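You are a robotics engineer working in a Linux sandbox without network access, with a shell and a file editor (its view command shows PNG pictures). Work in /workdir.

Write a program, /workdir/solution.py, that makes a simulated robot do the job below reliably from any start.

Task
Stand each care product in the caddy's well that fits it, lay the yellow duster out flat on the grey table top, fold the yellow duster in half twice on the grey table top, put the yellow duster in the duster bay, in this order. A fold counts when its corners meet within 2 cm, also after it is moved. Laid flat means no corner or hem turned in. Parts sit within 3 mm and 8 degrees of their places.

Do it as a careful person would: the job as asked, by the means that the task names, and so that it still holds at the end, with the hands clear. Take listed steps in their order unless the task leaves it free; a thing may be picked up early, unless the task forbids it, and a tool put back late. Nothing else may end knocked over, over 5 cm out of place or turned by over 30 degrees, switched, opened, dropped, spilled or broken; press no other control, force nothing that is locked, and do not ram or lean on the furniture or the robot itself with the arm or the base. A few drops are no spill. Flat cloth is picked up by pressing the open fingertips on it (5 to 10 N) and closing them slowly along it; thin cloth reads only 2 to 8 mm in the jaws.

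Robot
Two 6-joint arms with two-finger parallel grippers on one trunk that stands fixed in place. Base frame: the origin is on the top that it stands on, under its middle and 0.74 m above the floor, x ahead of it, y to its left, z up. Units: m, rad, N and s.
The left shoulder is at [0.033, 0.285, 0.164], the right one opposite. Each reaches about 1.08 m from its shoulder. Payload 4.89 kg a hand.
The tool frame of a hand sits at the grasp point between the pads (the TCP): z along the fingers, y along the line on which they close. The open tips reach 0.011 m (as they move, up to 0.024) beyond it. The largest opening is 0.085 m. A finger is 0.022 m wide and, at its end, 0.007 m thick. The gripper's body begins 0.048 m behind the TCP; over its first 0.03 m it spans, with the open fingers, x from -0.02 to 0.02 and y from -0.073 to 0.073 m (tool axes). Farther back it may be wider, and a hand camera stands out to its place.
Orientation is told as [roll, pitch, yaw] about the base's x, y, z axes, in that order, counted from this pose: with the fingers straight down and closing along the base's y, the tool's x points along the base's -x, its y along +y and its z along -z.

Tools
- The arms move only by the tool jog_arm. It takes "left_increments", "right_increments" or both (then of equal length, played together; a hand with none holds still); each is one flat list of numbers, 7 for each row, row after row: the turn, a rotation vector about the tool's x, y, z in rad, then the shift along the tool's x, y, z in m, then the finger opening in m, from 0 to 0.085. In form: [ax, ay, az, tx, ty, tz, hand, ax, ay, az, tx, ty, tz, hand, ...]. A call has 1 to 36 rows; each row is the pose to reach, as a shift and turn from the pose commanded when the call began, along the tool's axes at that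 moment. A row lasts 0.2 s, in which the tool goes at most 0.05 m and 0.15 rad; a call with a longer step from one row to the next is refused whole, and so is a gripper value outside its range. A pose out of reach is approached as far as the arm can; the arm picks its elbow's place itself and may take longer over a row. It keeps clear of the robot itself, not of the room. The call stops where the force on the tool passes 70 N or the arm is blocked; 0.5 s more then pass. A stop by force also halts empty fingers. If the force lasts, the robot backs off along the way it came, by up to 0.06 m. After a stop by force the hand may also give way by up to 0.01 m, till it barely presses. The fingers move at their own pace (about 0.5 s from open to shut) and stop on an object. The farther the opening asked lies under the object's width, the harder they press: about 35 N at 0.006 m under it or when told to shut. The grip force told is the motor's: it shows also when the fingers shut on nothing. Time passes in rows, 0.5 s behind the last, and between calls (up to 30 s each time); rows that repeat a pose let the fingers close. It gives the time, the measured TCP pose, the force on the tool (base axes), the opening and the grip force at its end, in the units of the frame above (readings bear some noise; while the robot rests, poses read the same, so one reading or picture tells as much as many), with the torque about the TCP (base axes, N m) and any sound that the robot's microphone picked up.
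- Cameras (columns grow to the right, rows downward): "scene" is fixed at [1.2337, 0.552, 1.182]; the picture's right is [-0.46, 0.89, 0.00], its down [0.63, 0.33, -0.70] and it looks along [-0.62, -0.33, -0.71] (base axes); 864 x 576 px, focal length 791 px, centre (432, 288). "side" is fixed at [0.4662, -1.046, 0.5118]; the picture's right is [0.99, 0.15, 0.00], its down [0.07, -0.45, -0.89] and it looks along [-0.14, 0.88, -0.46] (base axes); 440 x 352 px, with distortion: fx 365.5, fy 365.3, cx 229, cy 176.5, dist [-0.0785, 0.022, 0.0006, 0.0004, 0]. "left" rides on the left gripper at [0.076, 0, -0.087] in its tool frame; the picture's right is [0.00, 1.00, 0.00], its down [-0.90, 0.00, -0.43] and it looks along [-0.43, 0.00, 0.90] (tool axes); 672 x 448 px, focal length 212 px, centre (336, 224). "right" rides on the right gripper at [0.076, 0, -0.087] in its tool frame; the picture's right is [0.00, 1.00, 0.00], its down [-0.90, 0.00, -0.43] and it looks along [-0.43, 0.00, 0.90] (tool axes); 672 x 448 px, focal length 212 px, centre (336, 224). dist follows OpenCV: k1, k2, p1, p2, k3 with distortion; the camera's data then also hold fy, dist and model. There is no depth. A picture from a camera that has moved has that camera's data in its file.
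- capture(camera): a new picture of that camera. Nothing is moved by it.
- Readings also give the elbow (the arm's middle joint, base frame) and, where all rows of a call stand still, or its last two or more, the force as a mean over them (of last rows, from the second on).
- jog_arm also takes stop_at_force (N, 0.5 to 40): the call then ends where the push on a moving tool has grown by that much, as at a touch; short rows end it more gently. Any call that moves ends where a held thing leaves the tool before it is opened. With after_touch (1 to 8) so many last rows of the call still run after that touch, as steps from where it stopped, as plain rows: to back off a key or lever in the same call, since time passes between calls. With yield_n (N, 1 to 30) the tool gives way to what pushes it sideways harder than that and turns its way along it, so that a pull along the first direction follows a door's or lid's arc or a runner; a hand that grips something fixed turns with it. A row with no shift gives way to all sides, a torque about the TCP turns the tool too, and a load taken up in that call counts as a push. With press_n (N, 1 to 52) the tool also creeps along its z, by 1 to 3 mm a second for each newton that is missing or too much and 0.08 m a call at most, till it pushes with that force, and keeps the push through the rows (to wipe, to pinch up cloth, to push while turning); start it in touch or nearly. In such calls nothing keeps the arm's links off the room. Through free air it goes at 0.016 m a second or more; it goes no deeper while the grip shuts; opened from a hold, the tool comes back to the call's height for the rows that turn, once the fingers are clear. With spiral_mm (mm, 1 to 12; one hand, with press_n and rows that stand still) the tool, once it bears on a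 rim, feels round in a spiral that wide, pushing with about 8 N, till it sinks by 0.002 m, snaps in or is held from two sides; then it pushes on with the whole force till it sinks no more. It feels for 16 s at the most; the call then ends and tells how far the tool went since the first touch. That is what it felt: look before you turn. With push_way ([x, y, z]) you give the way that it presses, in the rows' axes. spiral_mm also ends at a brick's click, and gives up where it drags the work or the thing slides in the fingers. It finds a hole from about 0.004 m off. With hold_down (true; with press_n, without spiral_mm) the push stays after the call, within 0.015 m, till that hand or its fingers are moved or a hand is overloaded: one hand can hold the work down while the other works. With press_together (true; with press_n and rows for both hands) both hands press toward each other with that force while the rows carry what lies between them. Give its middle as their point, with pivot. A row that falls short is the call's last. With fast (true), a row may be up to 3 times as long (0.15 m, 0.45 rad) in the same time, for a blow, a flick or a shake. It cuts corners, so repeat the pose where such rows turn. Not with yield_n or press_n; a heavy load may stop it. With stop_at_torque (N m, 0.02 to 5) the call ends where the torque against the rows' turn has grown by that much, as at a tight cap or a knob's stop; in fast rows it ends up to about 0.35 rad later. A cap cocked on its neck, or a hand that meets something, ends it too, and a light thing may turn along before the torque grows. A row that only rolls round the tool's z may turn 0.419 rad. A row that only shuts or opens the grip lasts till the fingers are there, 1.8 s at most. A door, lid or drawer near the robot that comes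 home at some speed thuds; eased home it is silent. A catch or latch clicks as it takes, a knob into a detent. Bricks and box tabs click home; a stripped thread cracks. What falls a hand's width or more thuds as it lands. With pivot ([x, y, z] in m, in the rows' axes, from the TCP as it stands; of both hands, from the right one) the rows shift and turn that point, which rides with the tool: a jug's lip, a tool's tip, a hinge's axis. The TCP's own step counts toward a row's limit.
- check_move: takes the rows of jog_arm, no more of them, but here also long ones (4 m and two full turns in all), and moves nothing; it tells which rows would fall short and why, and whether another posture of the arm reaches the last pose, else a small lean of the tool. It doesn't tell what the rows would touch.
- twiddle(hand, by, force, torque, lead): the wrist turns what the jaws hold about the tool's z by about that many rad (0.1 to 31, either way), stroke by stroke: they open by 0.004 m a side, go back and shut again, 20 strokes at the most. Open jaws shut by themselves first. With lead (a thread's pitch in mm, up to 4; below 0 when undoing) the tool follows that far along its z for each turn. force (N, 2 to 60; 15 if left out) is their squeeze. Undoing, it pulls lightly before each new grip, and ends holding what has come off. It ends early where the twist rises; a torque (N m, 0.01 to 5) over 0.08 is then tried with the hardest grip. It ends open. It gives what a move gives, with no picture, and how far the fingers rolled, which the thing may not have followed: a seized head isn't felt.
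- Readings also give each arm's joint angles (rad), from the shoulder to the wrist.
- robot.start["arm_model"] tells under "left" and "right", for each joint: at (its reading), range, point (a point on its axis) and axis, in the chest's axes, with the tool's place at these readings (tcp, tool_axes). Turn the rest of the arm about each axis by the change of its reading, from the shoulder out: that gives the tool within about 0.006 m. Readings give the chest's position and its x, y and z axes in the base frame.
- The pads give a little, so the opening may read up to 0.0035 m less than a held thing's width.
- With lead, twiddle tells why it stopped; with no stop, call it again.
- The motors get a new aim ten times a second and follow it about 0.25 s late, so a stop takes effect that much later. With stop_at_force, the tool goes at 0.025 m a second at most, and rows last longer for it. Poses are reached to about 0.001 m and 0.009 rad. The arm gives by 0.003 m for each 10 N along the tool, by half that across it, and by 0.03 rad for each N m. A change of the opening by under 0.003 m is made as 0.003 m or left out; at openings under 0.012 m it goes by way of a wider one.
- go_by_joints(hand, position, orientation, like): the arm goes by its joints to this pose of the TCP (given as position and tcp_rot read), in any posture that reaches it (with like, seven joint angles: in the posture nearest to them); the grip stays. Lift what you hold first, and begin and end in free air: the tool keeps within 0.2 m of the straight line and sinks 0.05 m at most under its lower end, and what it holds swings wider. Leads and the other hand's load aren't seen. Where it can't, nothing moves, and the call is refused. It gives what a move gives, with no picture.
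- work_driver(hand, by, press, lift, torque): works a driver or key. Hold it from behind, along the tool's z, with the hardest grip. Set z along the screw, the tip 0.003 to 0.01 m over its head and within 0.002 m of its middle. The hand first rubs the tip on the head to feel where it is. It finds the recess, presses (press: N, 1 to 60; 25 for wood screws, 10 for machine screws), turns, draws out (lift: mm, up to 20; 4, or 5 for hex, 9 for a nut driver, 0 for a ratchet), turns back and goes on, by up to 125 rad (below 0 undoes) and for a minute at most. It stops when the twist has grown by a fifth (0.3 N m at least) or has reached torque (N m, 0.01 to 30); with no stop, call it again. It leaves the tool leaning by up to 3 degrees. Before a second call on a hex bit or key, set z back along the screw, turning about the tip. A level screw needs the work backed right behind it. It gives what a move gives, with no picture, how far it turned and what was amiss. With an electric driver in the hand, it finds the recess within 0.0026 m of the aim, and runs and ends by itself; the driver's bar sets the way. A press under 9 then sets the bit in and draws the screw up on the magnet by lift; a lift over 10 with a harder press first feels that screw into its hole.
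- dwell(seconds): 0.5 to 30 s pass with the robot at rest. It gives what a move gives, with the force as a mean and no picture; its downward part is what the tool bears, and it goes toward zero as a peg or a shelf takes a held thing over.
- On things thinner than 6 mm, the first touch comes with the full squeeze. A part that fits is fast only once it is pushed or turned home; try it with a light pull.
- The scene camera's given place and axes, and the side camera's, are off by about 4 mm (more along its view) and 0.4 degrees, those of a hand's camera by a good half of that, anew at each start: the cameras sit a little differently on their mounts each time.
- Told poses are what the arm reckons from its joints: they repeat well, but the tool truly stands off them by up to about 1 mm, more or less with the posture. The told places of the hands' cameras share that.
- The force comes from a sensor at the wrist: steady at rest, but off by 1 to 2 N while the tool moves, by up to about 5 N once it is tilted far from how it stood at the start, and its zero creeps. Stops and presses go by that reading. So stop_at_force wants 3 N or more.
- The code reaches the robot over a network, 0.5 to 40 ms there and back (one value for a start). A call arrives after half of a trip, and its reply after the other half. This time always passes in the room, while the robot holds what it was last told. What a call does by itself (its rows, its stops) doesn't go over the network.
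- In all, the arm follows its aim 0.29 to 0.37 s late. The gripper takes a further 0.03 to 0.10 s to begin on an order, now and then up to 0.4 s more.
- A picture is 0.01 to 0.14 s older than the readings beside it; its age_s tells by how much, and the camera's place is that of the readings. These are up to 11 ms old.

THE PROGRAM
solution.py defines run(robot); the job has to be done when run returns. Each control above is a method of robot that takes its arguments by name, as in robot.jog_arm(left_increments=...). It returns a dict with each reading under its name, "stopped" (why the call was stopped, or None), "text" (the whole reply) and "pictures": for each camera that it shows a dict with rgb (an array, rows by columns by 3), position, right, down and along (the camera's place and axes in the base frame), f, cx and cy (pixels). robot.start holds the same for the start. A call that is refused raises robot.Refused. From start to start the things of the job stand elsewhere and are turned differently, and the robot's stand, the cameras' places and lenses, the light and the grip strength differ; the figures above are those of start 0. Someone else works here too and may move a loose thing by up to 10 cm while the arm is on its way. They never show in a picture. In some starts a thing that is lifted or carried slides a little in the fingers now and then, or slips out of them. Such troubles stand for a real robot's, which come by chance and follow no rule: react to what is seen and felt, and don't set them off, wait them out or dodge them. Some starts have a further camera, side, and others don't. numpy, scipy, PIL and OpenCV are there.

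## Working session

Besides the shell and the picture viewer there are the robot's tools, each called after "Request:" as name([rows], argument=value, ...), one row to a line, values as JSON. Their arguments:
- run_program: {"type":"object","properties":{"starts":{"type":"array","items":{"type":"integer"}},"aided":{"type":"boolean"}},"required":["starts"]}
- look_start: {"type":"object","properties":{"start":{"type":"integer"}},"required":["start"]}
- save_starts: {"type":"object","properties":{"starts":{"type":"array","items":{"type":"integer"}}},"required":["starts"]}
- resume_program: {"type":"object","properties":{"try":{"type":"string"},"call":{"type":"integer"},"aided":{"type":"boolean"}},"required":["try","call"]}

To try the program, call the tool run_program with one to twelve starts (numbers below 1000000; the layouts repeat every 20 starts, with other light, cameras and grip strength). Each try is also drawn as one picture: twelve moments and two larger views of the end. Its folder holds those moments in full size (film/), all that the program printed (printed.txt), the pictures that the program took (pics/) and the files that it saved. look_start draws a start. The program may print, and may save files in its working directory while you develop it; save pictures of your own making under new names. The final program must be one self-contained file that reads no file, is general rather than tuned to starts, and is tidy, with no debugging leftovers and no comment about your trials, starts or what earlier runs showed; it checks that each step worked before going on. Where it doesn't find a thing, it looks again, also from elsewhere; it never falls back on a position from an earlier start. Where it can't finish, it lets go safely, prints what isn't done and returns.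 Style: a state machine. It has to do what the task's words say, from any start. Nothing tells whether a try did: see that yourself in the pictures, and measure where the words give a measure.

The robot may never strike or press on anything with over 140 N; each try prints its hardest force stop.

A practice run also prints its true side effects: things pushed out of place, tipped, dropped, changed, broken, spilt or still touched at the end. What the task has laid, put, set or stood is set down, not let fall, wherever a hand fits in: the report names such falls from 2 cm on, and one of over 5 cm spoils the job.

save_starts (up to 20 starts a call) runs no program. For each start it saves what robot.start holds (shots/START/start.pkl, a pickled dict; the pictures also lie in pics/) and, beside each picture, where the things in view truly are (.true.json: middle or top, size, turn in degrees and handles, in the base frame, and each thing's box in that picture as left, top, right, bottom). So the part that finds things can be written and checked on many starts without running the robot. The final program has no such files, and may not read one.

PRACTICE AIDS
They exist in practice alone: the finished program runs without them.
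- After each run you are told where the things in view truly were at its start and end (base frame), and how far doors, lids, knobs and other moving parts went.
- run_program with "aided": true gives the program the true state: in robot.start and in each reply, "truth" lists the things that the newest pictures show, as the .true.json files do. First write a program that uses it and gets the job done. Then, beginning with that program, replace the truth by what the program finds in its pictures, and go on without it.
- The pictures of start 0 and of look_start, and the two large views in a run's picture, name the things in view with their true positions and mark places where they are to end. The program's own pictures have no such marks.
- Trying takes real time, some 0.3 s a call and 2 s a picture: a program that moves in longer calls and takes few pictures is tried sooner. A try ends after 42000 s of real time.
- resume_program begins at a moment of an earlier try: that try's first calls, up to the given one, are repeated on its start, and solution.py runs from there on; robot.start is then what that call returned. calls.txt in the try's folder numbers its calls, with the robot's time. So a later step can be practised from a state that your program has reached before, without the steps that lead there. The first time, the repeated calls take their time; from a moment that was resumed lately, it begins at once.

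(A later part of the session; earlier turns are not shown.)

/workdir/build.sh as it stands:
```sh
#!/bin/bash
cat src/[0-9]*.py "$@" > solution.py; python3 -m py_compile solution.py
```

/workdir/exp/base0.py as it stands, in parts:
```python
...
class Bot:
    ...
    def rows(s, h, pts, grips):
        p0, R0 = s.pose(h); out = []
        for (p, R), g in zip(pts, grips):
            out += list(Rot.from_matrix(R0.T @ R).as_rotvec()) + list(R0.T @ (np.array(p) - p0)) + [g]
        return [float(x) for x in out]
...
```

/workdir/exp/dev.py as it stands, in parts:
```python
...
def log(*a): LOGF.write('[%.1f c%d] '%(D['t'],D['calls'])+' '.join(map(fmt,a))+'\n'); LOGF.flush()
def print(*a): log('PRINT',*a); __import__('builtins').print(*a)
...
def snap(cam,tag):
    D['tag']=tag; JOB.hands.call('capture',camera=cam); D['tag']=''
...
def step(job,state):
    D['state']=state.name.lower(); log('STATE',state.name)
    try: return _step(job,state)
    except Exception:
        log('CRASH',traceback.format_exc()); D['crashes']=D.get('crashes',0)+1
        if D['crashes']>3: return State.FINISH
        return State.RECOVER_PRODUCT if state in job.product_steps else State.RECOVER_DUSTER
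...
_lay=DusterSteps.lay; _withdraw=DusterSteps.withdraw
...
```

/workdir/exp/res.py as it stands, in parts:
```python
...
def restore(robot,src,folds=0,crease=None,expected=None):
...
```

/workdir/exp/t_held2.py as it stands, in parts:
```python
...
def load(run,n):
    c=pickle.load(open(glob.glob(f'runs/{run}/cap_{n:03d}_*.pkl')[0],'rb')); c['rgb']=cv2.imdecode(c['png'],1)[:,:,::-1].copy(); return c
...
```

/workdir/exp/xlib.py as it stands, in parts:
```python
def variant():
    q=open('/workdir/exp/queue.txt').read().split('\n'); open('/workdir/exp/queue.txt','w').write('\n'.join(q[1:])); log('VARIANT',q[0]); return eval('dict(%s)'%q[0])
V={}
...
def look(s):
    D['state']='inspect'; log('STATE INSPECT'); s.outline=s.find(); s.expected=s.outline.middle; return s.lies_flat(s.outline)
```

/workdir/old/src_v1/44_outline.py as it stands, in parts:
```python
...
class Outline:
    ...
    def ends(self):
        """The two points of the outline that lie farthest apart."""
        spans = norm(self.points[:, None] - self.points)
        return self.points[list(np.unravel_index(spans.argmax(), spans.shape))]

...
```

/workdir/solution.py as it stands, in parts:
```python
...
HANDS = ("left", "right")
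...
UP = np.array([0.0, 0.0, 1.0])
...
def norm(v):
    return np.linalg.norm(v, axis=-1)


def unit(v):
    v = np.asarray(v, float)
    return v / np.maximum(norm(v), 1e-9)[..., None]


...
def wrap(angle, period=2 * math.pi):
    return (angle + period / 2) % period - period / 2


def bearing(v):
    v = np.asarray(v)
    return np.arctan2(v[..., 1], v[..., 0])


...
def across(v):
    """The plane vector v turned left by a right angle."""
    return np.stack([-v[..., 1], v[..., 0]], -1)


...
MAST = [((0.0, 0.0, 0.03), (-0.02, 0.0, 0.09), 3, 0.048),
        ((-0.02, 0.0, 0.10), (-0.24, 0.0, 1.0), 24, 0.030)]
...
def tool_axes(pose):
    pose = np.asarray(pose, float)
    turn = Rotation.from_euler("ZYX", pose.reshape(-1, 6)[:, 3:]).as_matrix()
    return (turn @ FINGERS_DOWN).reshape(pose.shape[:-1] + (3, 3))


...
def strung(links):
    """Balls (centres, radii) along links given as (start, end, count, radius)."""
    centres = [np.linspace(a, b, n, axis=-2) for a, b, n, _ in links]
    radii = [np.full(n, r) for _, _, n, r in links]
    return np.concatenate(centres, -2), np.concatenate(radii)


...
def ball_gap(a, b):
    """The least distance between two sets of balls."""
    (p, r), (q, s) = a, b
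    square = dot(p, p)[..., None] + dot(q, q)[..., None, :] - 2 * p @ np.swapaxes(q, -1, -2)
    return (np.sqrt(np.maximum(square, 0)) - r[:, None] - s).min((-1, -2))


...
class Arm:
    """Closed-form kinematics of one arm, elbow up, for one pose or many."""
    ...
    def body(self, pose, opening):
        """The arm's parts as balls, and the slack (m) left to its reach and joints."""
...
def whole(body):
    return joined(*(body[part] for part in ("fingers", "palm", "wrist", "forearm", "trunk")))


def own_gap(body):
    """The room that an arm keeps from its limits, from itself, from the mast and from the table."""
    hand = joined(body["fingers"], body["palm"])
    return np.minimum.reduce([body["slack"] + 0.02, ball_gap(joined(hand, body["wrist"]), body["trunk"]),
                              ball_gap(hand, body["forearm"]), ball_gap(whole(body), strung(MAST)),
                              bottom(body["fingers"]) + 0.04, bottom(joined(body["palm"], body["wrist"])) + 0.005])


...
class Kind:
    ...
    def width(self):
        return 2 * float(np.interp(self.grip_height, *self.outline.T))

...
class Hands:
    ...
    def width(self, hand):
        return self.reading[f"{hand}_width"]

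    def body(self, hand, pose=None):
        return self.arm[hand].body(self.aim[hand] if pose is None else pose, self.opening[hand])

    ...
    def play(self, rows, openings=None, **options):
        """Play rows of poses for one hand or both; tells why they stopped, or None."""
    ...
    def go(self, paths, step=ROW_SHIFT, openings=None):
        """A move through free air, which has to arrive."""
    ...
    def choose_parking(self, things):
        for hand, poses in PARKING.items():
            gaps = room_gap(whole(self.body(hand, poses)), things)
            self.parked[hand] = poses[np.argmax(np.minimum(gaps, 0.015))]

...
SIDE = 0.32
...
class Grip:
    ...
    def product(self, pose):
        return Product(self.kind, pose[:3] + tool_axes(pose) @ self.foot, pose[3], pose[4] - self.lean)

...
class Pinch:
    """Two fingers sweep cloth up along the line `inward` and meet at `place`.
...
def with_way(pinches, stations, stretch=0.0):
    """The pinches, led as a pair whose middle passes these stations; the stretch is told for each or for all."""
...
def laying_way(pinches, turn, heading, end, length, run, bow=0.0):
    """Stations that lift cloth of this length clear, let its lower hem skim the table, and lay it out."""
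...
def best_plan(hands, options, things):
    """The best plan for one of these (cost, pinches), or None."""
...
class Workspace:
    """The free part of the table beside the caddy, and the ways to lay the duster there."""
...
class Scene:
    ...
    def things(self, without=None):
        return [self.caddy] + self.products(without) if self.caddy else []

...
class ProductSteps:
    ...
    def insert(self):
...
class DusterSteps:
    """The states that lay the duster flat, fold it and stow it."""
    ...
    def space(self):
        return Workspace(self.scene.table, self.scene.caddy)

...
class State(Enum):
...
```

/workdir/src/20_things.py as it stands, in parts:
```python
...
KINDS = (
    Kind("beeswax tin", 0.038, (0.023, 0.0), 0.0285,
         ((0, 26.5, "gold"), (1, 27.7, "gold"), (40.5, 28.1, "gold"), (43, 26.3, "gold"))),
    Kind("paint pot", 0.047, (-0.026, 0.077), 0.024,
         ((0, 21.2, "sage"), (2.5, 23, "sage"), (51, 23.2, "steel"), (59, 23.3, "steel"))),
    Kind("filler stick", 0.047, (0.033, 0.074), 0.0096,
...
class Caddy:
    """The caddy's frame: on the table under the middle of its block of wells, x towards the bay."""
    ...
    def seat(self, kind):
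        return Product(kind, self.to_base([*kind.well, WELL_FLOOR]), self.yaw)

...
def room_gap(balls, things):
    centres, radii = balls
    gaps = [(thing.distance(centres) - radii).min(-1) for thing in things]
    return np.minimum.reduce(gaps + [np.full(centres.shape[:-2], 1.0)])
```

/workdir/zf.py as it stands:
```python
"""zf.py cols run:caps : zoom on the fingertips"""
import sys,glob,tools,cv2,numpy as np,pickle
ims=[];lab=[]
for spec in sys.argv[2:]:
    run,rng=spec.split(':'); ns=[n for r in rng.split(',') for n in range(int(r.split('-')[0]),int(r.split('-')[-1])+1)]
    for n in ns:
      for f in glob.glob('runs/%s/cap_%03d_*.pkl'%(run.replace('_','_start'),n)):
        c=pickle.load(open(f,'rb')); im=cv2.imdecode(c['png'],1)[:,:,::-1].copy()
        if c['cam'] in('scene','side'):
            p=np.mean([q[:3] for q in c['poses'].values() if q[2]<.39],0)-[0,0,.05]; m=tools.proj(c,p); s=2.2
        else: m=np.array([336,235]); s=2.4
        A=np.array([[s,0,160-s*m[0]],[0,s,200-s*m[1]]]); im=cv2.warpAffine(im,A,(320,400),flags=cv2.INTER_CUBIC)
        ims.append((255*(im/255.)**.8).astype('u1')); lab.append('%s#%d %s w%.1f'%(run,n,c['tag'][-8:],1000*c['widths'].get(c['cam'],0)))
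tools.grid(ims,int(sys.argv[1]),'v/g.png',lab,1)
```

```bash
cd /workdir && cat > exp/x5.py <<'E'
def corners(): return np.array(TRUTH['yellow duster']['own_corners'])
def report(tag,c0=None):
    c=corners(); d=norm(c[:,None]-c); log('RESULT',tag,'gap',round(d.max()*1000),((c-(c.mean(0)*[1,1,0] if c0 is None else c0))*1000).round().astype(int).tolist())
def folds(self, ends, headings, bow):
    line = unit(ends[1] - ends[0]); sw=V.get('sweep',.05); bow=V.get('bow',.6)
    length = SIDE / 2 - sw / 2
    shifts = ((0, 0), (0, -0.05), (0.04, 0), (0, -0.1), (0.04, -0.05), (-0.03, 0), (0, -.15), (0.07, -0.1))
    for lean, sign, heading, shift in itertools.product((V.get('lean',.22),), (-1, 1), np.array(headings, float), shifts):
        inward, inset = sign * across(line), V.get('inset',.023)
        pinches = [Pinch(end + way * inset * line, inward, sw, at_hem=False, lean=way * sign * lean) for end, way in zip(ends, (1, -1))]
        turn = wrap(bearing(heading) - bearing(-inward))
        end = self.middle + shift + (length - SIDE / 4) * heading
        if abs(turn) < 2.1:
            way = laying_way(pinches, turn, heading, end, length, 0.24, bow); way[-1][2]+=V.get('high',0)
            yield 8 * norm(np.array(shift)) + 2 * lean + 0.5 * abs(turn), with_way(pinches, way, V.get('stretch',0))
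Workspace.folds=folds
_sweep=DusterSteps.sweep
def sweep(s):
    if D['state']!='fold': return _sweep(s)
    c0=corners(); rows, openings = {}, {}
    for hand, (pinch, poses) in s.plan.items(): rows[hand], openings[hand] = pinch.sweep(poses[1, 3])
    s.hands.go({hand: rows[hand][0] for hand in rows})
    s.hands.play(rows, openings, press_n=V.get('force',20), push_way=(-UP @ tool_axes(rows[hand][0])).tolist())
    snap(hand,'pinched'); report('pinched w %s'%[round(s.hands.width(h)*1000,1) for h in s.plan],c0)
    if V.get('settle'):
        s.hands.play({h:[s.hands.aim[h]]*4 for h in rows},press_n=V['settle'], push_way=(-UP @ tool_axes(rows[hand][0])).tolist())
        snap(hand,'settled'); report('settled w %s'%[round(s.hands.width(h)*1000,1) for h in s.plan],c0)
DusterSteps.sweep=sweep
def run(robot):
    V.update(variant())
    restore(robot,'016_start4',1,(1,0),np.array([.365,0.])); s=JOB.duster; look(s)
    D['state']='fold'; s.hands.choose_parking(s.scene.things())
    def lay(lacking):
        snap('scene','hanging'); report('hanging w %s'%[round(s.hands.width(h)*1000,1) for h in s.plan]); _lay(s,lacking); snap('right','laid')
    s.lay=lay
    JOB.step(State.FOLD); snap('scene','after'); report('folded')
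    if 'stow' in V: look(s); del s.lay; JOB.step(State.STOW); snap('scene','after'); report('stowed')
E
./build.sh exp/dev.py exp/res.py exp/xlib.py exp/x5.py && cat > exp/t_x5.py <<'E'
import sys; sys.path.insert(0,'/workdir')
import os,pickle,numpy as np
os.makedirs('/tmp/mock_start4',exist_ok=True); os.chdir('/tmp/mock_start4'); os.system('rm -f *')
exec(compile(open('/workdir/solution.py').read(),'solution.py','exec'),globals())
class R: Refused=Exception; start={}
restore(R(),'016_start4',1); s=JOB.duster
for v in (dict(),dict(bow=.9,high=.004),dict(bow=1.1,high=.02),dict(bow=.9,lean=.3),dict(bow=1.1,lean=.3,high=.02)):
    V.clear(); V.update(v); ends=np.array([[.285,0],[.448,0]])
    p=best_plan(s.hands,list(s.space.folds(ends,[(0,1)],0)),s.scene.things()); __import__('builtins').print(v,p and [(h,q[2].round(2),q[-1].round(2)) for h,(_,q) in p.items()])
E
python3 exp/t_x5.py
```

```text
{} [('left', array([ 0.3 ,  0.  ,  0.03,  0.  , -0.22, -0.  ]), array([ 0.31,  0.07,  0.03,  0.  , -0.22, -0.6 ])), ('right', array([ 0.43,  0.  ,  0.03,  3.14, -0.22,  0.  ]), array([ 0.44,  0.07,  0.03,  3.14, -0.22,  0.6 ]))]
{'bow': 0.9, 'high': 0.004} None
{'bow': 1.1, 'high': 0.02} None
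{'bow': 0.9, 'lean': 0.3} [('left', array([ 0.3 ,  0.  ,  0.03, -0.  , -0.3 , -0.  ]), array([ 0.31,  0.07,  0.03, -0.  , -0.3 , -0.9 ])), ('right', array([ 0.43,  0.  ,  0.03,  3.14, -0.3 ,  0.  ]), array([ 0.44,  0.07,  0.03,  3.14, -0.3 ,  0.9 ]))]
{'bow': 1.1, 'lean': 0.3, 'high': 0.02} None
```

```bash
cd /workdir && printf 'sweep=.05,bow=.9,lean=.3,high=.004\nsweep=.042,bow=.9,lean=.3,high=.004\nsweep=.08,bow=.9,lean=.3,high=.004\n' > exp/queue.txt
```

```text
(no output)
```

Request:
resume_program(try="018_start4", call=251, aided=true)

```text
start 4: the program ran to its end; ended at 472 s after 11 calls; force stops 0; side effects: care duster is still touched; picture: runs/027_start4/film.png
truly, at the start (base frame, m): oak oil bottle middle [0.12, -0.176, 0.053], turned -69.0 degrees; touch-up paint pot middle [0.313, -0.306, 0.03], turned 118.0 degrees; wax brush middle [0.2, -0.114, 0.053], turned 82.0 degrees; scratch pen middle [0.252, -0.201, 0.038], turned 115.0 degrees; beeswax tin middle [0.453, -0.138, 0.022], turned -169.0 degrees; glue bottle middle [0.37, -0.071, 0.044], turned 171.0 degrees; wax filler stick middle [0.487, -0.249, 0.03], turned 126.0 degrees; yellow duster middle [0.343, 0.08, 0.019], its own corners [[0.348, -0.016, 0.001], [0.301, 0.112, 0.004], [0.386, 0.199, 0.001], [0.392, 0.011, 0.001]], 28% lying open; grey table top top [0.25, 0.1, 0.0], turned 90.0 degrees; duster bay top [0.442, 0.43, 0.006], turned 90.0 degrees; oak caddy middle [0.385, 0.43, 0.017], turned 90.0 degrees
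truly, at the end (base frame, m): oak oil bottle middle [0.251, 0.35, 0.059], turned -68.0 degrees; touch-up paint pot middle [0.254, 0.507, 0.036], turned 88.0 degrees; wax brush middle [0.243, 0.404, 0.059], turned 172.0 degrees; scratch pen middle [0.243, 0.449, 0.044], turned 85.0 degrees; beeswax tin middle [0.301, 0.43, 0.028], turned -168.0 degrees; glue bottle middle [0.311, 0.356, 0.05], turned 169.0 degrees; wax filler stick middle [0.312, 0.504, 0.036], turned 90.0 degrees; yellow duster middle [0.383, -0.038, 0.012], its own corners [[0.367, -0.1, 0.001], [0.398, -0.155, 0.004], [0.268, -0.081, 0.001], [0.288, -0.091, 0.001]], 29% lying open; grey table top top [0.25, 0.1, 0.0], turned 90.0 degrees; duster bay top [0.442, 0.43, 0.006], turned 90.0 degrees; oak caddy middle [0.385, 0.43, 0.017], turned 90.0 degrees
fold: stopped in row 12 (left hand): the arm was blocked (forearm on something outside); the commanded pose is now the measured one
```

Request:
resume_program(try="018_start4", call=251, aided=true)

```text
start 4: the program ran to its end; ended at 470 s after 14 calls; force stops 0; side effects: none; picture: runs/028_start4/film.png
truly, at the start (base frame, m): oak oil bottle middle [0.12, -0.176, 0.053], turned -69.0 degrees; touch-up paint pot middle [0.313, -0.306, 0.03], turned 118.0 degrees; wax brush middle [0.2, -0.114, 0.053], turned 82.0 degrees; scratch pen middle [0.252, -0.201, 0.038], turned 115.0 degrees; beeswax tin middle [0.453, -0.138, 0.022], turned -169.0 degrees; glue bottle middle [0.37, -0.071, 0.044], turned 171.0 degrees; wax filler stick middle [0.487, -0.249, 0.03], turned 126.0 degrees; yellow duster middle [0.343, 0.08, 0.019], its own corners [[0.348, -0.016, 0.001], [0.301, 0.112, 0.004], [0.386, 0.199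, 0.001], [0.392, 0.011, 0.001]], 28% lying open; grey table top top [0.25, 0.1, 0.0], turned 90.0 degrees; duster bay top [0.442, 0.43, 0.006], turned 90.0 degrees; oak caddy middle [0.385, 0.43, 0.017], turned 90.0 degrees
truly, at the end (base frame, m): oak oil bottle middle [0.251, 0.35, 0.059], turned -68.0 degrees; touch-up paint pot middle [0.254, 0.507, 0.036], turned 88.0 degrees; wax brush middle [0.243, 0.404, 0.059], turned 172.0 degrees; scratch pen middle [0.243, 0.449, 0.044], turned 85.0 degrees; beeswax tin middle [0.301, 0.43, 0.028], turned -168.0 degrees; glue bottle middle [0.311, 0.356, 0.05], turned 169.0 degrees; wax filler stick middle [0.312, 0.504, 0.036], turned 90.0 degrees; yellow duster middle [0.367, -0.01, 0.005], its own corners [[0.287, -0.089, 0.002], [0.29, -0.08, 0.001], [0.307, -0.099, 0.001], [0.291, -0.089, 0.004]], 27% lying open; grey table top top [0.25, 0.1, 0.0], turned 90.0 degrees; duster bay top [0.442, 0.43, 0.006], turned 90.0 degrees; oak caddy middle [0.385, 0.43, 0.017], turned 90.0 degrees
```

Request:
resume_program(try="018_start4", call=251, aided=true)

```text
start 4: the program ran to its end; ended at 471 s after 14 calls; force stops 0; side effects: none; picture: runs/029_start4/film.png
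truly, at the start (base frame, m): oak oil bottle middle [0.12, -0.176, 0.053], turned -69.0 degrees; touch-up paint pot middle [0.313, -0.306, 0.03], turned 118.0 degrees; wax brush middle [0.2, -0.114, 0.053], turned 82.0 degrees; scratch pen middle [0.252, -0.201, 0.038], turned 115.0 degrees; beeswax tin middle [0.453, -0.138, 0.022], turned -169.0 degrees; glue bottle middle [0.37, -0.071, 0.044], turned 171.0 degrees; wax filler stick middle [0.487, -0.249, 0.03], turned 126.0 degrees; yellow duster middle [0.343, 0.08, 0.019], its own corners [[0.348, -0.016, 0.001], [0.301, 0.112, 0.004], [0.386, 0.199, 0.001], [0.392, 0.011, 0.001]], 28% lying open; grey table top top [0.25, 0.1, 0.0], turned 90.0 degrees; duster bay top [0.442, 0.43, 0.006], turned 90.0 degrees; oak caddy middle [0.385, 0.43, 0.017], turned 90.0 degrees
truly, at the end (base frame, m): oak oil bottle middle [0.251, 0.35, 0.059], turned -68.0 degrees; touch-up paint pot middle [0.254, 0.507, 0.036], turned 88.0 degrees; wax brush middle [0.243, 0.404, 0.059], turned 172.0 degrees; scratch pen middle [0.243, 0.449, 0.044], turned 85.0 degrees; beeswax tin middle [0.301, 0.43, 0.028], turned -168.0 degrees; glue bottle middle [0.311, 0.356, 0.05], turned 169.0 degrees; wax filler stick middle [0.312, 0.504, 0.036], turned 90.0 degrees; yellow duster middle [0.362, -0.008, 0.005], its own corners [[0.286, -0.089, 0.002], [0.287, -0.082, 0.001], [0.294, -0.089, 0.001], [0.288, -0.087, 0.005]], 26% lying open; grey table top top [0.25, 0.1, 0.0], turned 90.0 degrees; duster bay top [0.442, 0.43, 0.006], turned 90.0 degrees; oak caddy middle [0.385, 0.43, 0.017], turned 90.0 degrees
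```

```bash
cd /workdir; grep -h 'RESULT\|VARIANT\|PRINT\|CRASH\|press_n' runs/02[7-9]_start4/log.txt | cut -c1-260
```

```text
[0.0 c0] VARIANT sweep=.05,bow=.9,lean=.3,high=.004
[464.2 c6]   jog 11 {'press_n': 20, 'push_way': [0.29552020666133955, 2.168404344971009e-19, 0.9553364891256059]}  l [0.3031, -0.0016, 0.0284, 0.012, -0.311, -0.009] w 0.0053 F [3.8, -1.2, 13.8] r [0.4346, 0.0003, 0.0265, 3.1502, -0.295, 0.002] w 0.0048 F [-0.
[464.2 c7] RESULT pinched w [5.3, 4.8] gap 287 [[14, -20, 0], [2, 23, 0], [2, 24, 0], [16, -20, -1]]
[467.9 c9] RESULT hanging w [2.4, 4.1] gap 140 [[25, 31, 1], [65, -37, 1], [-59, 3, 51], [-31, 3, 30]]
[471.8 c10] PRINT fold: stopped in row 12 (left hand): the arm was blocked (forearm on something outside); the commanded pose is now the measured one
[471.8 c11] RESULT folded gap 150 [[37, 7, 1], [68, -48, 4], [-62, 26, 1], [-42, 16, 1]]
[0.0 c0] VARIANT sweep=.042,bow=.9,lean=.3,high=.004
[455.4 c6]   jog 11 {'press_n': 20, 'push_way': [0.29552020666133955, 0.0, 0.9553364891256061]}  l [0.4352, -0.0002, 0.0278, -3.131, -0.296, -0.002] w 0.0036 F [-5.0, 1.1, 22.4] r [0.3021, -0.0003, 0.0279, 0.005, -0.307, 0.004] w 0.0036 F [5.5, 0.9, 8.5]
[455.4 c7] RESULT pinched w [3.6, 3.6] gap 290 [[6, -17, 0], [-3, 21, 0], [-8, 31, -1], [5, -20, -1]]
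[459.1 c9] RESULT hanging w [3.2, 3.2] gap 25 [[-10, 1, 31], [10, 8, 31], [9, -6, 45], [-10, -2, 43]]
[470.1 c14] RESULT folded gap 25 [[-7, 0, 2], [-4, 9, 1], [13, -10, 1], [-3, 0, 4]]
[0.0 c0] VARIANT sweep=.08,bow=.9,lean=.3,high=.004
[456.7 c6]   jog 11 {'press_n': 20, 'push_way': [0.29552020666133955, 2.168404344971009e-19, 0.9553364891256059]}  l [0.4357, -0.0004, 0.0279, -3.126, -0.291, 0.002] w 0.0053 F [-1.1, -0.5, 19.8] r [0.3024, -0.001, 0.0275, 0.005, -0.305, 0.0] w 0.0044 F [5.6, 
[456.7 c7] RESULT pinched w [5.3, 4.4] gap 250 [[0, -45, 0], [1, 34, 0], [0, 36, 0], [3, -43, -1]]
[460.4 c9] RESULT hanging w [4.1, 4.4] gap 35 [[-7, -6, 31], [12, 6, 28], [15, 1, 31], [-20, 0, 36]]
[471.3 c14] RESULT folded gap 10 [[-3, -2, 2], [-2, 5, 1], [5, -2, 1], [-1, 0, 5]]
```

```bash
cd /workdir && for r in 027 029; do grep -v ' cap \|find\|RESTORED\|array' runs/${r}_start4/log.txt | cut -c1-400; done; python3 zf.py 6 027_4:3-5 028_4:3-6 029_4:3-6
```

```text
[0.0 c0] VARIANT sweep=.05,bow=.9,lean=.3,high=.004
       -0.00030067])}
[442.4 c0] STATE INSPECT
[443.4 c1]   jog 1   l [0.5002, 0.5003, 0.4, 0.005, -0.001, -0.002] w 0.0852 F [-0.4, -0.4, 0.1] r [0.3824, -0.0005, 0.3087, -0.003, 0.002, 0.002] w 0.0852 F [1.5, -0.1, 0.2]
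[443.4 c2]   lies_flat 0.0s False
[443.4 c2] STATE FOLD
[443.4 c2]   best_plan 0.4s [[left, [0.3079, -0.0011], [0.009, -1.0], -0.3, [0.3007, -0.0012, 0.0266, 0.009, -0.3, -0.0], [0.3129, 0.0741, 0.0312, 0.0, -0.3, -0.9]], [right, [0.4251, -0.0001], [0.009, -1.0], 0.3, [0.4323, -0.0, 0.0266, 3.1505, -0.3, 0.0], [0.4391, 0.0741, 0.0312, 3.1416, -0.3, 0.9]]]
[450.0 c3]   jog 24   l [0.3022, -0.0011, 0.096, 0.014, -0.3, 0.007] w 0.0503 F [-0.3, 0.6, 0.6] r [0.4329, -0.0003, 0.0963, 3.1532, -0.302, -0.003] w 0.0503 F [1.9, 0.0, 1.9]
[450.0 c4]   changed 0.0s 0.0
[451.4 c5]   jog 2   l [0.3033, -0.0008, 0.0262, 0.014, -0.3, 0.005] w 0.0503 F [0.0, 1.1, 2.9] r [0.4324, -0.0005, 0.0259, 3.1522, -0.3, 0.002] w 0.0503 F [1.1, -0.2, 0.9]
[464.2 c6]   jog 11 {'press_n': 20, 'push_way': [0.29552020666133955, 2.168404344971009e-19, 0.9553364891256059]}  l [0.3031, -0.0016, 0.0284, 0.012, -0.311, -0.009] w 0.0053 F [3.8, -1.2, 13.8] r [0.4346, 0.0003, 0.0265, 3.1502, -0.295, 0.002] w 0.0048 F [-0.9, -2.8, 21.4]
[464.2 c7] RESULT pinched w [5.3, 4.8] gap 287 [[14, -20, 0], [2, 23, 0], [2, 24, 0], [16, -20, -1]]
[467.9 c8]   jog 10   l [0.3096, -0.1846, 0.1985, 0.002, -0.304, 0.002] w 0.0024 F [0.2, 0.7, 0.2] r [0.4401, -0.1855, 0.2005, 3.1432, -0.3, 0.002] w 0.0041 F [1.1, -0.2, 1.1]
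[467.9 c8]   draw_taut 0.0s [[0.0, 0.0, 0.0], [0.0, 0.0, 0.0]]
[467.9 c9] RESULT hanging w [2.4, 4.1] gap 140 [[25, 31, 1], [65, -37, 1], [-59, 3, 51], [-31, 3, 30]]
[471.8 c10]   jog 12  stopped in row 12 (left hand): the arm was blocked (forearm on something outside); the commanded pose is now the measured one l [0.3096, 0.045, 0.0632, 0.003, -0.309, -0.702] w 0.0024 F [0.1, 4.3, -1.8] r [0.4386, 0.0437, 0.0519, 3.14, -0.3, 0.712] w 0.0041 F [2.2, 0.9, -0.7]
[471.8 c10] PRINT fold: stopped in row 12 (left hand): the arm was blocked (forearm on something outside); the commanded pose is now the measured one
[471.8 c11] RESULT folded gap 150 [[37, 7, 1], [68, -48, 4], [-62, 26, 1], [-42, 16, 1]]
[0.0 c0] VARIANT sweep=.08,bow=.9,lean=.3,high=.004
       -0.00030067])}
[442.4 c0] STATE INSPECT
[443.4 c1]   jog 1   l [0.5002, 0.5003, 0.4, 0.005, -0.001, -0.002] w 0.0852 F [-0.4, -0.4, 0.1] r [0.3824, -0.0005, 0.3087, -0.003, 0.002, 0.002] w 0.0852 F [1.5, -0.1, 0.2]
[443.4 c2]   lies_flat 0.0s False
[443.4 c2] STATE FOLD
[443.4 c2]   best_plan 1.0s [[left, [0.4251, -0.0001], [-0.009, 1.0], -0.3, [0.4323, -0.0, 0.0266, -3.1326, -0.3, -0.0], [0.4351, 0.0631, 0.0312, -1.5708, -0.3, -0.9]], [right, [0.3079, -0.0011], [-0.009, 1.0], 0.3, [0.3007, -0.0012, 0.0266, 0.009, -0.3, 0.0], [0.4351, -0.0631, 0.0312, 1.5708, -0.3, 0.9]]]
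[450.6 c3]   jog 24   l [0.4332, 0.0006, 0.0955, -3.133, -0.3, 0.0] w 0.0804 F [0.0, 0.7, 0.4] r [0.3012, -0.0015, 0.0967, 0.014, -0.295, -0.001] w 0.0804 F [1.7, -0.6, -0.4]
[450.6 c4]   changed 0.0s 0.028
[452.0 c5]   jog 2   l [0.4303, 0.0007, 0.0174, -3.129, -0.302, -0.002] w 0.0804 F [-0.7, 0.1, 1.7] r [0.3049, -0.0013, 0.0182, 0.014, -0.302, -0.003] w 0.0804 F [1.2, -1.0, 1.0]
[456.7 c6]   jog 11 {'press_n': 20, 'push_way': [0.29552020666133955, 2.168404344971009e-19, 0.9553364891256059]}  l [0.4357, -0.0004, 0.0279, -3.126, -0.291, 0.002] w 0.0053 F [-1.1, -0.5, 19.8] r [0.3024, -0.001, 0.0275, 0.005, -0.305, 0.0] w 0.0044 F [5.6, 1.8, 7.9]
[456.7 c7] RESULT pinched w [5.3, 4.4] gap 250 [[0, -45, 0], [1, 34, 0], [0, 36, 0], [3, -43, -1]]
[460.4 c8]   jog 15   l [0.1738, 0.0657, 0.1841, -1.571, -0.297, 0.0] w 0.0041 F [0.8, 0.6, -1.3] r [0.1752, -0.0666, 0.1847, 1.569, -0.304, 0.0] w 0.0044 F [1.7, 0.5, 1.5]
[460.4 c8]   draw_taut 0.0s [[0.0, 0.0, 0.0], [0.0, 0.0, 0.0]]
[460.4 c9] RESULT hanging w [4.1, 4.4] gap 35 [[-7, -6, 31], [12, 6, 28], [15, 1, 31], [-20, 0, 36]]
[463.5 c10]   jog 12   l [0.4327, 0.0634, 0.029, -1.567, -0.3, -0.904] w 0.0041 F [-0.9, 0.5, -0.3] r [0.4337, -0.0635, 0.0296, 1.571, -0.298, 0.902] w 0.0044 F [1.0, 0.3, 3.2]
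[470.1 c12]   jog 4   l [0.4326, 0.0637, 0.029, -1.567, -0.3, -0.904] w 0.0201 F [-1.6, 2.3, 1.4] r [0.4339, -0.0638, 0.0294, 1.571, -0.298, 0.902] w 0.0204 F [1.2, -1.2, 2.9]
[471.3 c13]   jog 3   l [0.4954, 0.0793, 0.0762, -1.567, -0.3, -0.899] w 0.0201 F [-0.9, 1.7, -0.4] r [0.4967, -0.0789, 0.077, 1.571, -0.298, 0.902] w 0.0204 F [0.4, -1.5, 2.0]
[471.3 c14] RESULT folded gap 10 [[-3, -2, 2], [-2, 5, 1], [5, -2, 1], [-1, 0, 5]]
```

View /workdir/v/g.png

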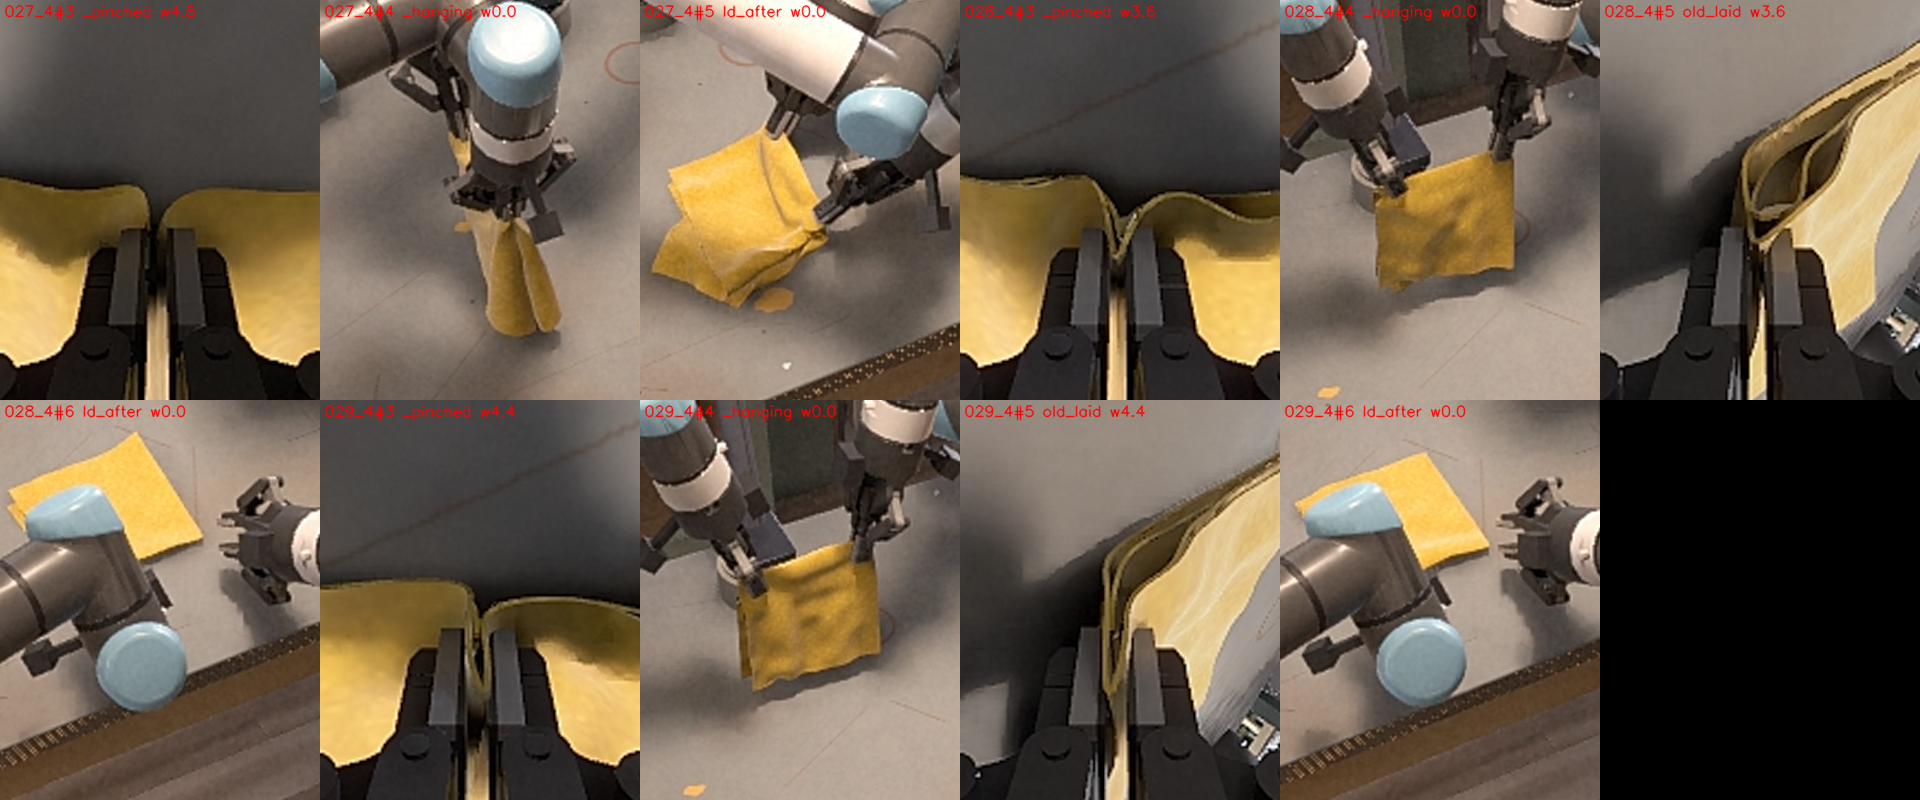

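View /workdir/runs/027_start4/film.png

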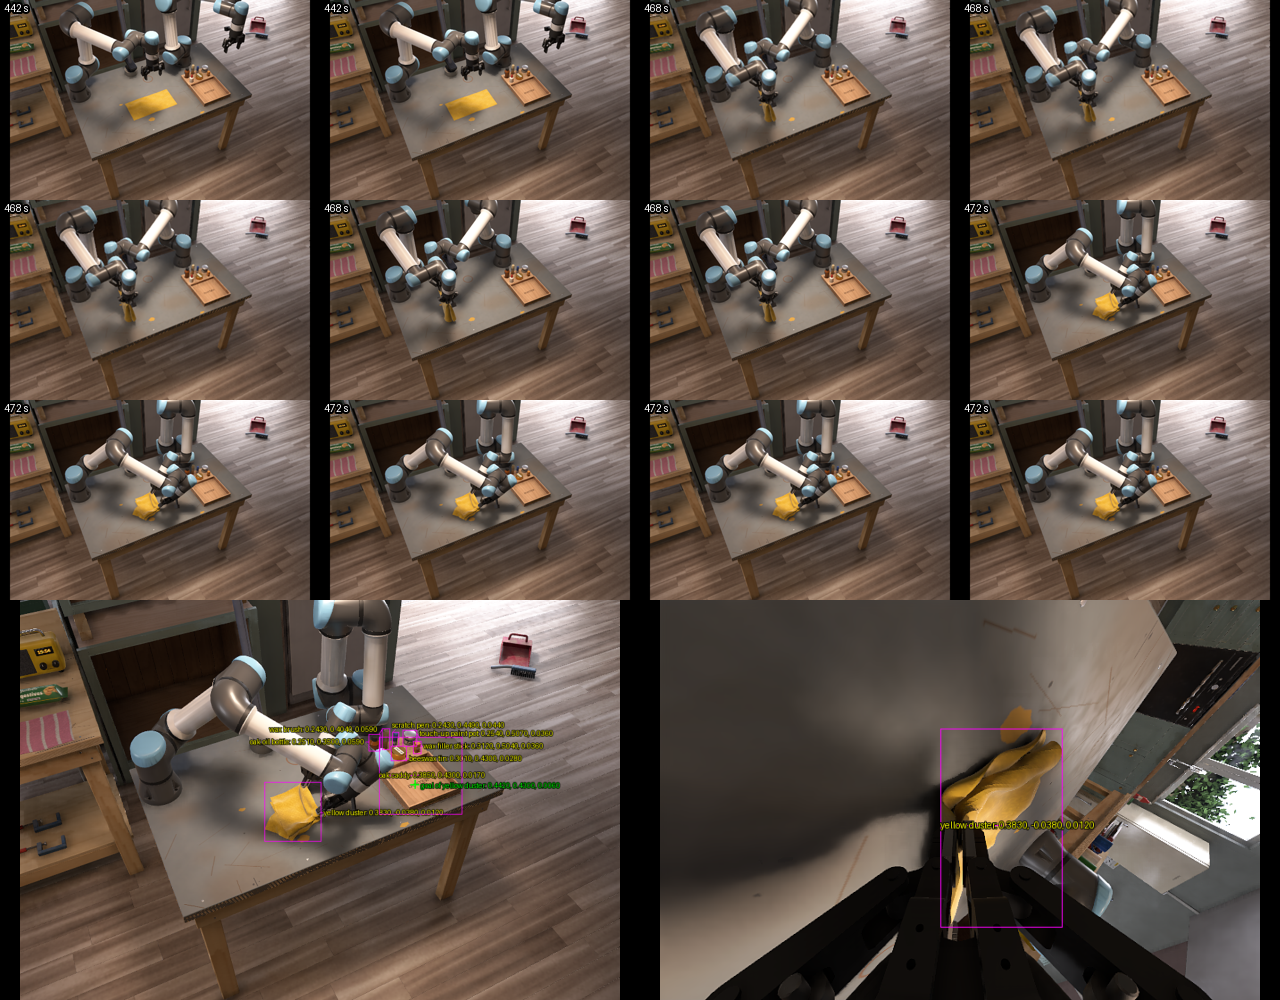

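```bash
cd /workdir && grep -h 'blocked' runs/*/log.txt | cut -c1-250 | head; tail -3 runs/027_start4/calls.txt | cut -c1-600; cat > exp/t_elbow.py <<'E'
import pickle,numpy as np,glob,re
exec(compile(open('/workdir/solution.py').read().split('# ======== dev')[0],'solution.py','exec'),globals())
st=pickle.load(open('/workdir/shots/4/start.pkl','rb')); arm={h:Arm(st,h) for h in HANDS}
np.set_printoptions(precision=3,suppress=True,linewidth=200)
b=arm['left'].body(np.array([0.3096, 0.045, 0.0632, 0.003, -0.309, -0.702]),0); c=arm['right'].body(np.array([0.4386, 0.0437, 0.0519, 3.14, -0.3, 0.712]),0)
print(own_gap(b),ball_gap(whole(b),whole(c)),b['forearm'][0][[0,-1]],b['trunk'][0][-4:],b['slack'])
print([(k,ball_gap(b['forearm'],v).round(3)) for k,v in c.items() if k!='slack'],ball_gap(b['forearm'],strung(MAST)))
for f in sorted(glob.glob('/workdir/runs/016_start*/log.txt')):
    k=int(re.findall(r'start(\d+)',f)[0]); st=pickle.load(open('/workdir/shots/%d/start.pkl'%k,'rb')); out=[]
    for h in HANDS:
        P=np.array([eval(m) for m in re.findall(r' %s (\[[^\]]*\]) w'%h[0],open(f).read())]); B=whole(Arm(st,h).body(P,0)); x=(B[0][...,0]-B[1]); i=np.unravel_index(x.argmin(),x.shape); out+=[h,B[0][i],]
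    print(k,*out)
E
python3 exp/t_elbow.py
```

```text
[696.4 c342]   jog 9 {'press_n': 3.0} stopped in row 9 (right hand): the arm was blocked; the commanded pose is now the measured one l [0.2719, 0.051, 0.023, 0.077, 0.0, 0.0] w 0.0622 F [0.4, -1.2, 0.8] r [0.2926, -0.3277, 0.0328, -0.059, -0.033, -0.
[471.8 c10]   jog 12  stopped in row 12 (left hand): the arm was blocked (forearm on something outside); the commanded pose is now the measured one l [0.3096, 0.045, 0.0632, 0.003, -0.309, -0.702] w 0.0024 F [0.1, 4.3, -1.8] r [0.4386, 0.0437, 0.0519
[471.8 c10] PRINT fold: stopped in row 12 (left hand): the arm was blocked (forearm on something outside); the commanded pose is now the measured one
260 467.9 s capture
261 471.8 s jog_arm
262 471.8 s capture
0.048898025345264724 0.036520449915337816 [[0.22  0.35  0.186]
 [0.163 0.372 0.574]] [[0.165 0.379 0.574]
 [0.145 0.328 0.574]
 [0.125 0.277 0.574]
 [0.105 0.225 0.574]] 0.03572587368335986
[('fingers', np.float64(0.276)), ('palm', np.float64(0.228)), ('wrist', np.float64(0.219)), ('forearm', np.float64(0.342)), ('trunk', np.float64(0.337))] 0.34033394797139643
10 left [-0.259  0.301  0.418] right [-0.277 -0.391  0.469]
11 left [-0.297  0.332  0.434] right [-0.315 -0.508  0.409]
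13 left [-0.287  0.257  0.411] right [-0.252 -0.436  0.496]
14 left [-0.26   0.299  0.416] right [-0.295 -0.439  0.449]
16 left [-0.258  0.299  0.419] right [-0.29  -0.434  0.456]
2 left [-0.283  0.26   0.419] right [-0.298 -0.452  0.444]
3 left [-0.237  0.304  0.489] right [-0.252 -0.501  0.486]
4 left [-0.264  0.281  0.402] right [-0.226 -0.498  0.51 ]
6 left [-0.272  0.34   0.466] right [-0.324 -0.362  0.403]
7 left [-0.289  0.258  0.409] right [-0.261 -0.484  0.481]
8 left [-0.289  0.258  0.409] right [-0.269 -0.353  0.472]
9 left [-0.258  0.299  0.42 ] right [-0.223 -0.507  0.511]
```

View /workdir/start0/pics/000_scene.png

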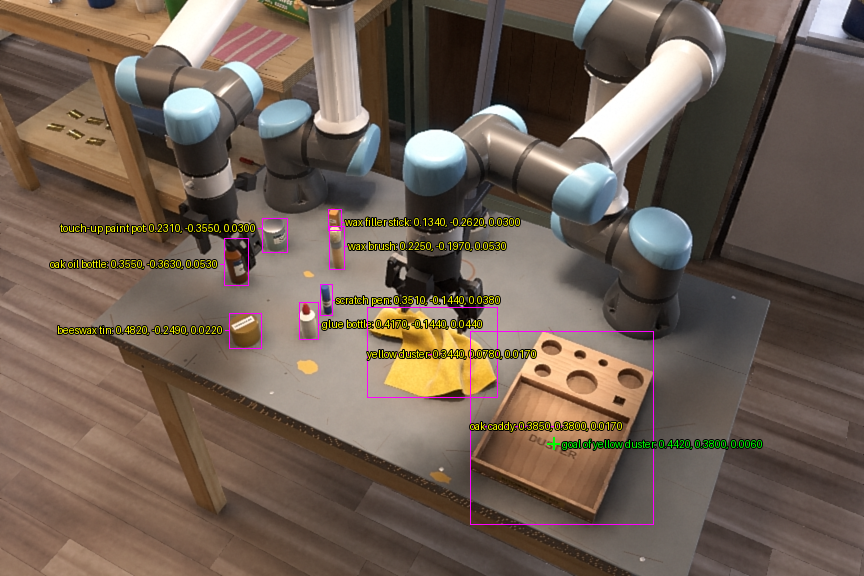

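```bash
cd /workdir && sed -n 1,135p src/20_things.py; cat > exp/t_elbow.py <<'E'
import pickle,numpy as np,glob,re
exec(compile(open('/workdir/solution.py').read().split('# ======== dev')[0],'solution.py','exec'),globals())
st=pickle.load(open('/workdir/shots/4/start.pkl','rb')); arm={h:Arm(st,h) for h in HANDS}
np.set_printoptions(precision=3,suppress=True,linewidth=200)
cad=Caddy(np.array([0.2802, 0.4287, 0.0]),.002); things=[cad]+[cad.seat(k) for k in KINDS]
a=np.array([0.3096, 0.045, 0.0632, 0.003, -0.309, -0.702]); z=np.array([0.3129, 0.0741, 0.0312, 0.0, -0.3, -0.9])
for p in np.linspace(a,z,5):
    b=arm['left'].body(p,0); print(p,b['forearm'][0][0],b['wrist'][0][[0,5]],[(k,room_gap(v,things).round(3)) for k,v in b.items() if k!='slack'])
E
python3 exp/t_elbow.py
```

```text
# ---------------------------------------------------------------- the things


@dataclass
class Wire:
    """Points on a solid's edges, each with its tangent and the normals of the two faces there.

    An edge that is not sharp shows only where it is part of the silhouette.
    """
    points: np.ndarray
    tangents: np.ndarray
    faces: np.ndarray
    sharp: np.ndarray

    @classmethod
    def of(cls, pieces):
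        pieces = [np.broadcast_arrays(*(np.asarray(part, float) for part in piece)) for piece in pieces]
        points, tangents, first, second, sharp = map(np.concatenate, zip(*pieces))
        return cls(points, tangents, np.array([first, second]), sharp[:, 0] > 0)

    def shown(self, eyes):
        first, second = (eyes @ faces.T > dot(faces, self.points) for faces in self.faces)
        return (first != second) | (first & self.sharp)


def line(a, b, first, second, sharp=True, step=0.004):
    """A straight piece of a wire."""
    a, b = np.asarray(a, float), np.asarray(b, float)
    count = max(1, round(norm(b - a) / step))
    return a + (np.arange(count)[:, None] + 0.5) / count * (b - a), (b - a) / count, first, second, sharp


def ring(middle, radius, square, first, second, sharp=True, step=0.004):
    """A round or square piece of a wire; its two faces are given as (outward, upward)."""
    count = 4 * max(3, round(radius * math.pi / 2 / step))
    share = (np.arange(count) + 0.5) / count
    out = at_height(direction((np.floor(4 * share) / 4 if square else share) * 2 * math.pi), 0.0)
    along = np.cross(UP, out)
    points = middle + radius * (out + square * along * (8 * share[:, None] % 2 - 1))
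    tangents = along * radius * (8 if square else 2 * math.pi) / count
    return points, tangents, first[0] * out + first[1] * UP, second[0] * out + second[1] * UP, sharp


@dataclass(frozen=True)
class Kind:
    """A product. Its profile lists (height, radius, colour from there on) in mm from the foot up."""
    name: str
    grip_height: float
    well: tuple
    well_radius: float
    profile: tuple
    square: bool = False

    @cached_property
    def outline(self):
        return np.array([row[:2] for row in self.profile]) / 1000

    @property
    def height(self):
        return self.outline[-1, 0]

    @property
    def radius(self):
        return self.outline[:, 1].max()

    @property
    def width(self):
        return 2 * float(np.interp(self.grip_height, *self.outline.T))

    @cached_property
    def faces(self):
        """The normals (outward, upward) of the bottom, of each band and of the top."""
        rise, widening = unit(np.diff(self.outline, axis=0)).T
        return np.vstack([(0, -1), np.column_stack([rise, -widening]), (0, 1)])

    @cached_property
    def wire(self):
        colours = [row[2] for row in self.profile]
        pieces = []
        for i, (height, radius) in enumerate(self.outline):
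            sharp = i + 1 == len(colours) or (i > 0 and colours[i] != colours[i - 1])
            pieces.append(ring(height * UP, radius, self.square, *self.faces[i:i + 2], sharp))
        half = math.pi / (4 if self.square else 20)
        for (low, r0), (top, r1), (out, up) in zip(self.outline, self.outline[1:], self.faces[1:]):
            for angle in np.arange(half, 2 * math.pi, 2 * half) if top - low > 0.004 else ():
                spoke = direction(angle) * (math.sqrt(2) if self.square else 1.0)
                sides = [at_height(out * direction(angle + turn), up) for turn in (-half, half)]
                pieces.append(line(at_height(r0 * spoke, low), at_height(r1 * spoke, top), *sides, False, 0.007))
        return Wire.of(pieces)

    @cached_property
    def skin(self):
        """Patches of the surface: places, normals scaled by their share of their colour, colour numbers."""
        rows = []
        edges = np.vstack([self.outline, (self.height, 0.0)])
        for a, b, face, (_, _, colour) in zip(edges, edges[1:], self.faces[1:], self.profile):
            count = round(norm(b - a) / 0.012 + 0.2)
            for share, angle in itertools.product((np.arange(count) + 0.5) / max(count, 1), range(8)):
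                height, radius = a + share * (b - a)
                out = direction(math.pi / 2 * (angle // 2) if self.square else math.pi / 4 * angle)
                area = norm(b - a) / count * radius
                rows.append([*radius * out, height, *area * face[0] * out, area * face[1], list(COLOURS).index(colour)])
        points, normals, colours = np.split(np.array(rows), [3, 6], 1)
        colours = colours[:, 0].astype(int)
        return points, normals / np.bincount(colours, norm(normals))[colours, None], colours


# Middle and spread of log(red / green), log(blue / green) and log(green), with the table's grey as white.
COLOURS = {
    "gold": ((0.2, -0.6, 0.0), (0.13, 0.25, 0.7)),
    "sage": ((-0.11, -0.03, -0.45), (0.06, 0.09, 0.5)),
    "steel": ((0.0, 0.02, 0.0), (0.08, 0.08, 0.8)),
    "amber": ((0.33, -0.52, -0.4), (0.1, 0.16, 0.65)),
    "blue": ((-0.22, 0.44, -0.7), (0.2, 0.2, 0.8)),
    "white": ((0.0, 0.0, 0.1), (0.07, 0.07, 0.55)),
    "red": ((0.95, -0.05, -1.05), (0.33, 0.16, 0.6)),
    "brown": ((0.45, -0.5, -0.95), (0.17, 0.33, 0.5)),
    "black": ((0.04, 0.0, -1.1), (0.1, 0.1, 0.6)),
    "beech": ((0.19, -0.3, -0.4), (0.08, 0.11, 0.5)),
    "bristle": ((0.07, -0.19, 0.0), (0.08, 0.09, 0.7)),
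}
KINDS = (
    Kind("beeswax tin", 0.038, (0.023, 0.0), 0.0285,
         ((0, 26.5, "gold"), (1, 27.7, "gold"), (40.5, 28.1, "gold"), (43, 26.3, "gold"))),
    Kind("paint pot", 0.047, (-0.026, 0.077), 0.024,
         ((0, 21.2, "sage"), (2.5, 23, "sage"), (51, 23.2, "steel"), (59, 23.3, "steel"))),
    Kind("filler stick", 0.047, (0.033, 0.074), 0.0096,
         ((0, 7.9, "amber"), (1, 8.9, "amber"), (59, 8.9, "amber"), (60, 7.9, "amber")), square=True),
    Kind("scratch pen", 0.060, (-0.038, 0.020), 0.009,
         ((0, 7, "blue"), (1.5, 8.2, "blue"), (73, 8.3, "blue"), (75, 7, "blue"))),
    Kind("glue bottle", 0.046, (0.031, -0.0738), 0.0155,
         ((0, 13.8, "white"), (1.8, 15.1, "white"), (54.5, 15.1, "white"), (63, 7.8, "red"),
          (72, 7.7, "red"), (88, 2.8, "red"))),
    Kind("oil bottle", 0.064, (-0.029, -0.0798), 0.0195,
         ((0, 17.3, "brown"), (1.5, 18.7, "brown"), (74.5, 18.8, "brown"), (88.4, 12, "black"),
[ 0.31   0.045  0.063  0.003 -0.309 -0.702] [0.22  0.35  0.186] [[0.253 0.201 0.239]
 [0.158 0.238 0.176]] [('fingers', np.float64(0.185)), ('palm', np.float64(0.149)), ('wrist', np.float64(0.034)), ('forearm', np.float64(0.031)), ('trunk', np.float64(0.084))]
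[ 0.31   0.052  0.055  0.002 -0.307 -0.751] [0.213 0.364 0.172] [[0.257 0.217 0.224]
 [0.158 0.248 0.162]] [('fingers', np.float64(0.175)), ('palm', np.float64(0.129)), ('wrist', np.float64(0.02)), ('forearm', np.float64(0.021)), ('trunk', np.float64(0.084))]
[ 0.311  0.06   0.047  0.002 -0.304 -0.801] [0.206 0.377 0.159] [[0.26  0.233 0.208]
 [0.159 0.258 0.149]] [('fingers', np.float64(0.166)), ('palm', np.float64(0.11)), ('wrist', np.float64(0.009)), ('forearm', np.float64(0.013)), ('trunk', np.float64(0.084))]
[ 0.312  0.067  0.039  0.001 -0.302 -0.851] [0.198 0.389 0.146] [[0.264 0.249 0.192]
 [0.159 0.267 0.137]] [('fingers', np.float64(0.158)), ('palm', np.float64(0.091)), ('wrist', np.float64(0.003)), ('forearm', np.float64(0.004)), ('trunk', np.float64(0.084))]
[ 0.313  0.074  0.031  0.    -0.3   -0.9  ] [0.191 0.399 0.134] [[0.268 0.264 0.175]
 [0.159 0.275 0.126]] [('fingers', np.float64(0.15)), ('palm', np.float64(0.074)), ('wrist', np.float64(0.005)), ('forearm', np.float64(0.002)), ('trunk', np.float64(0.084))]
```

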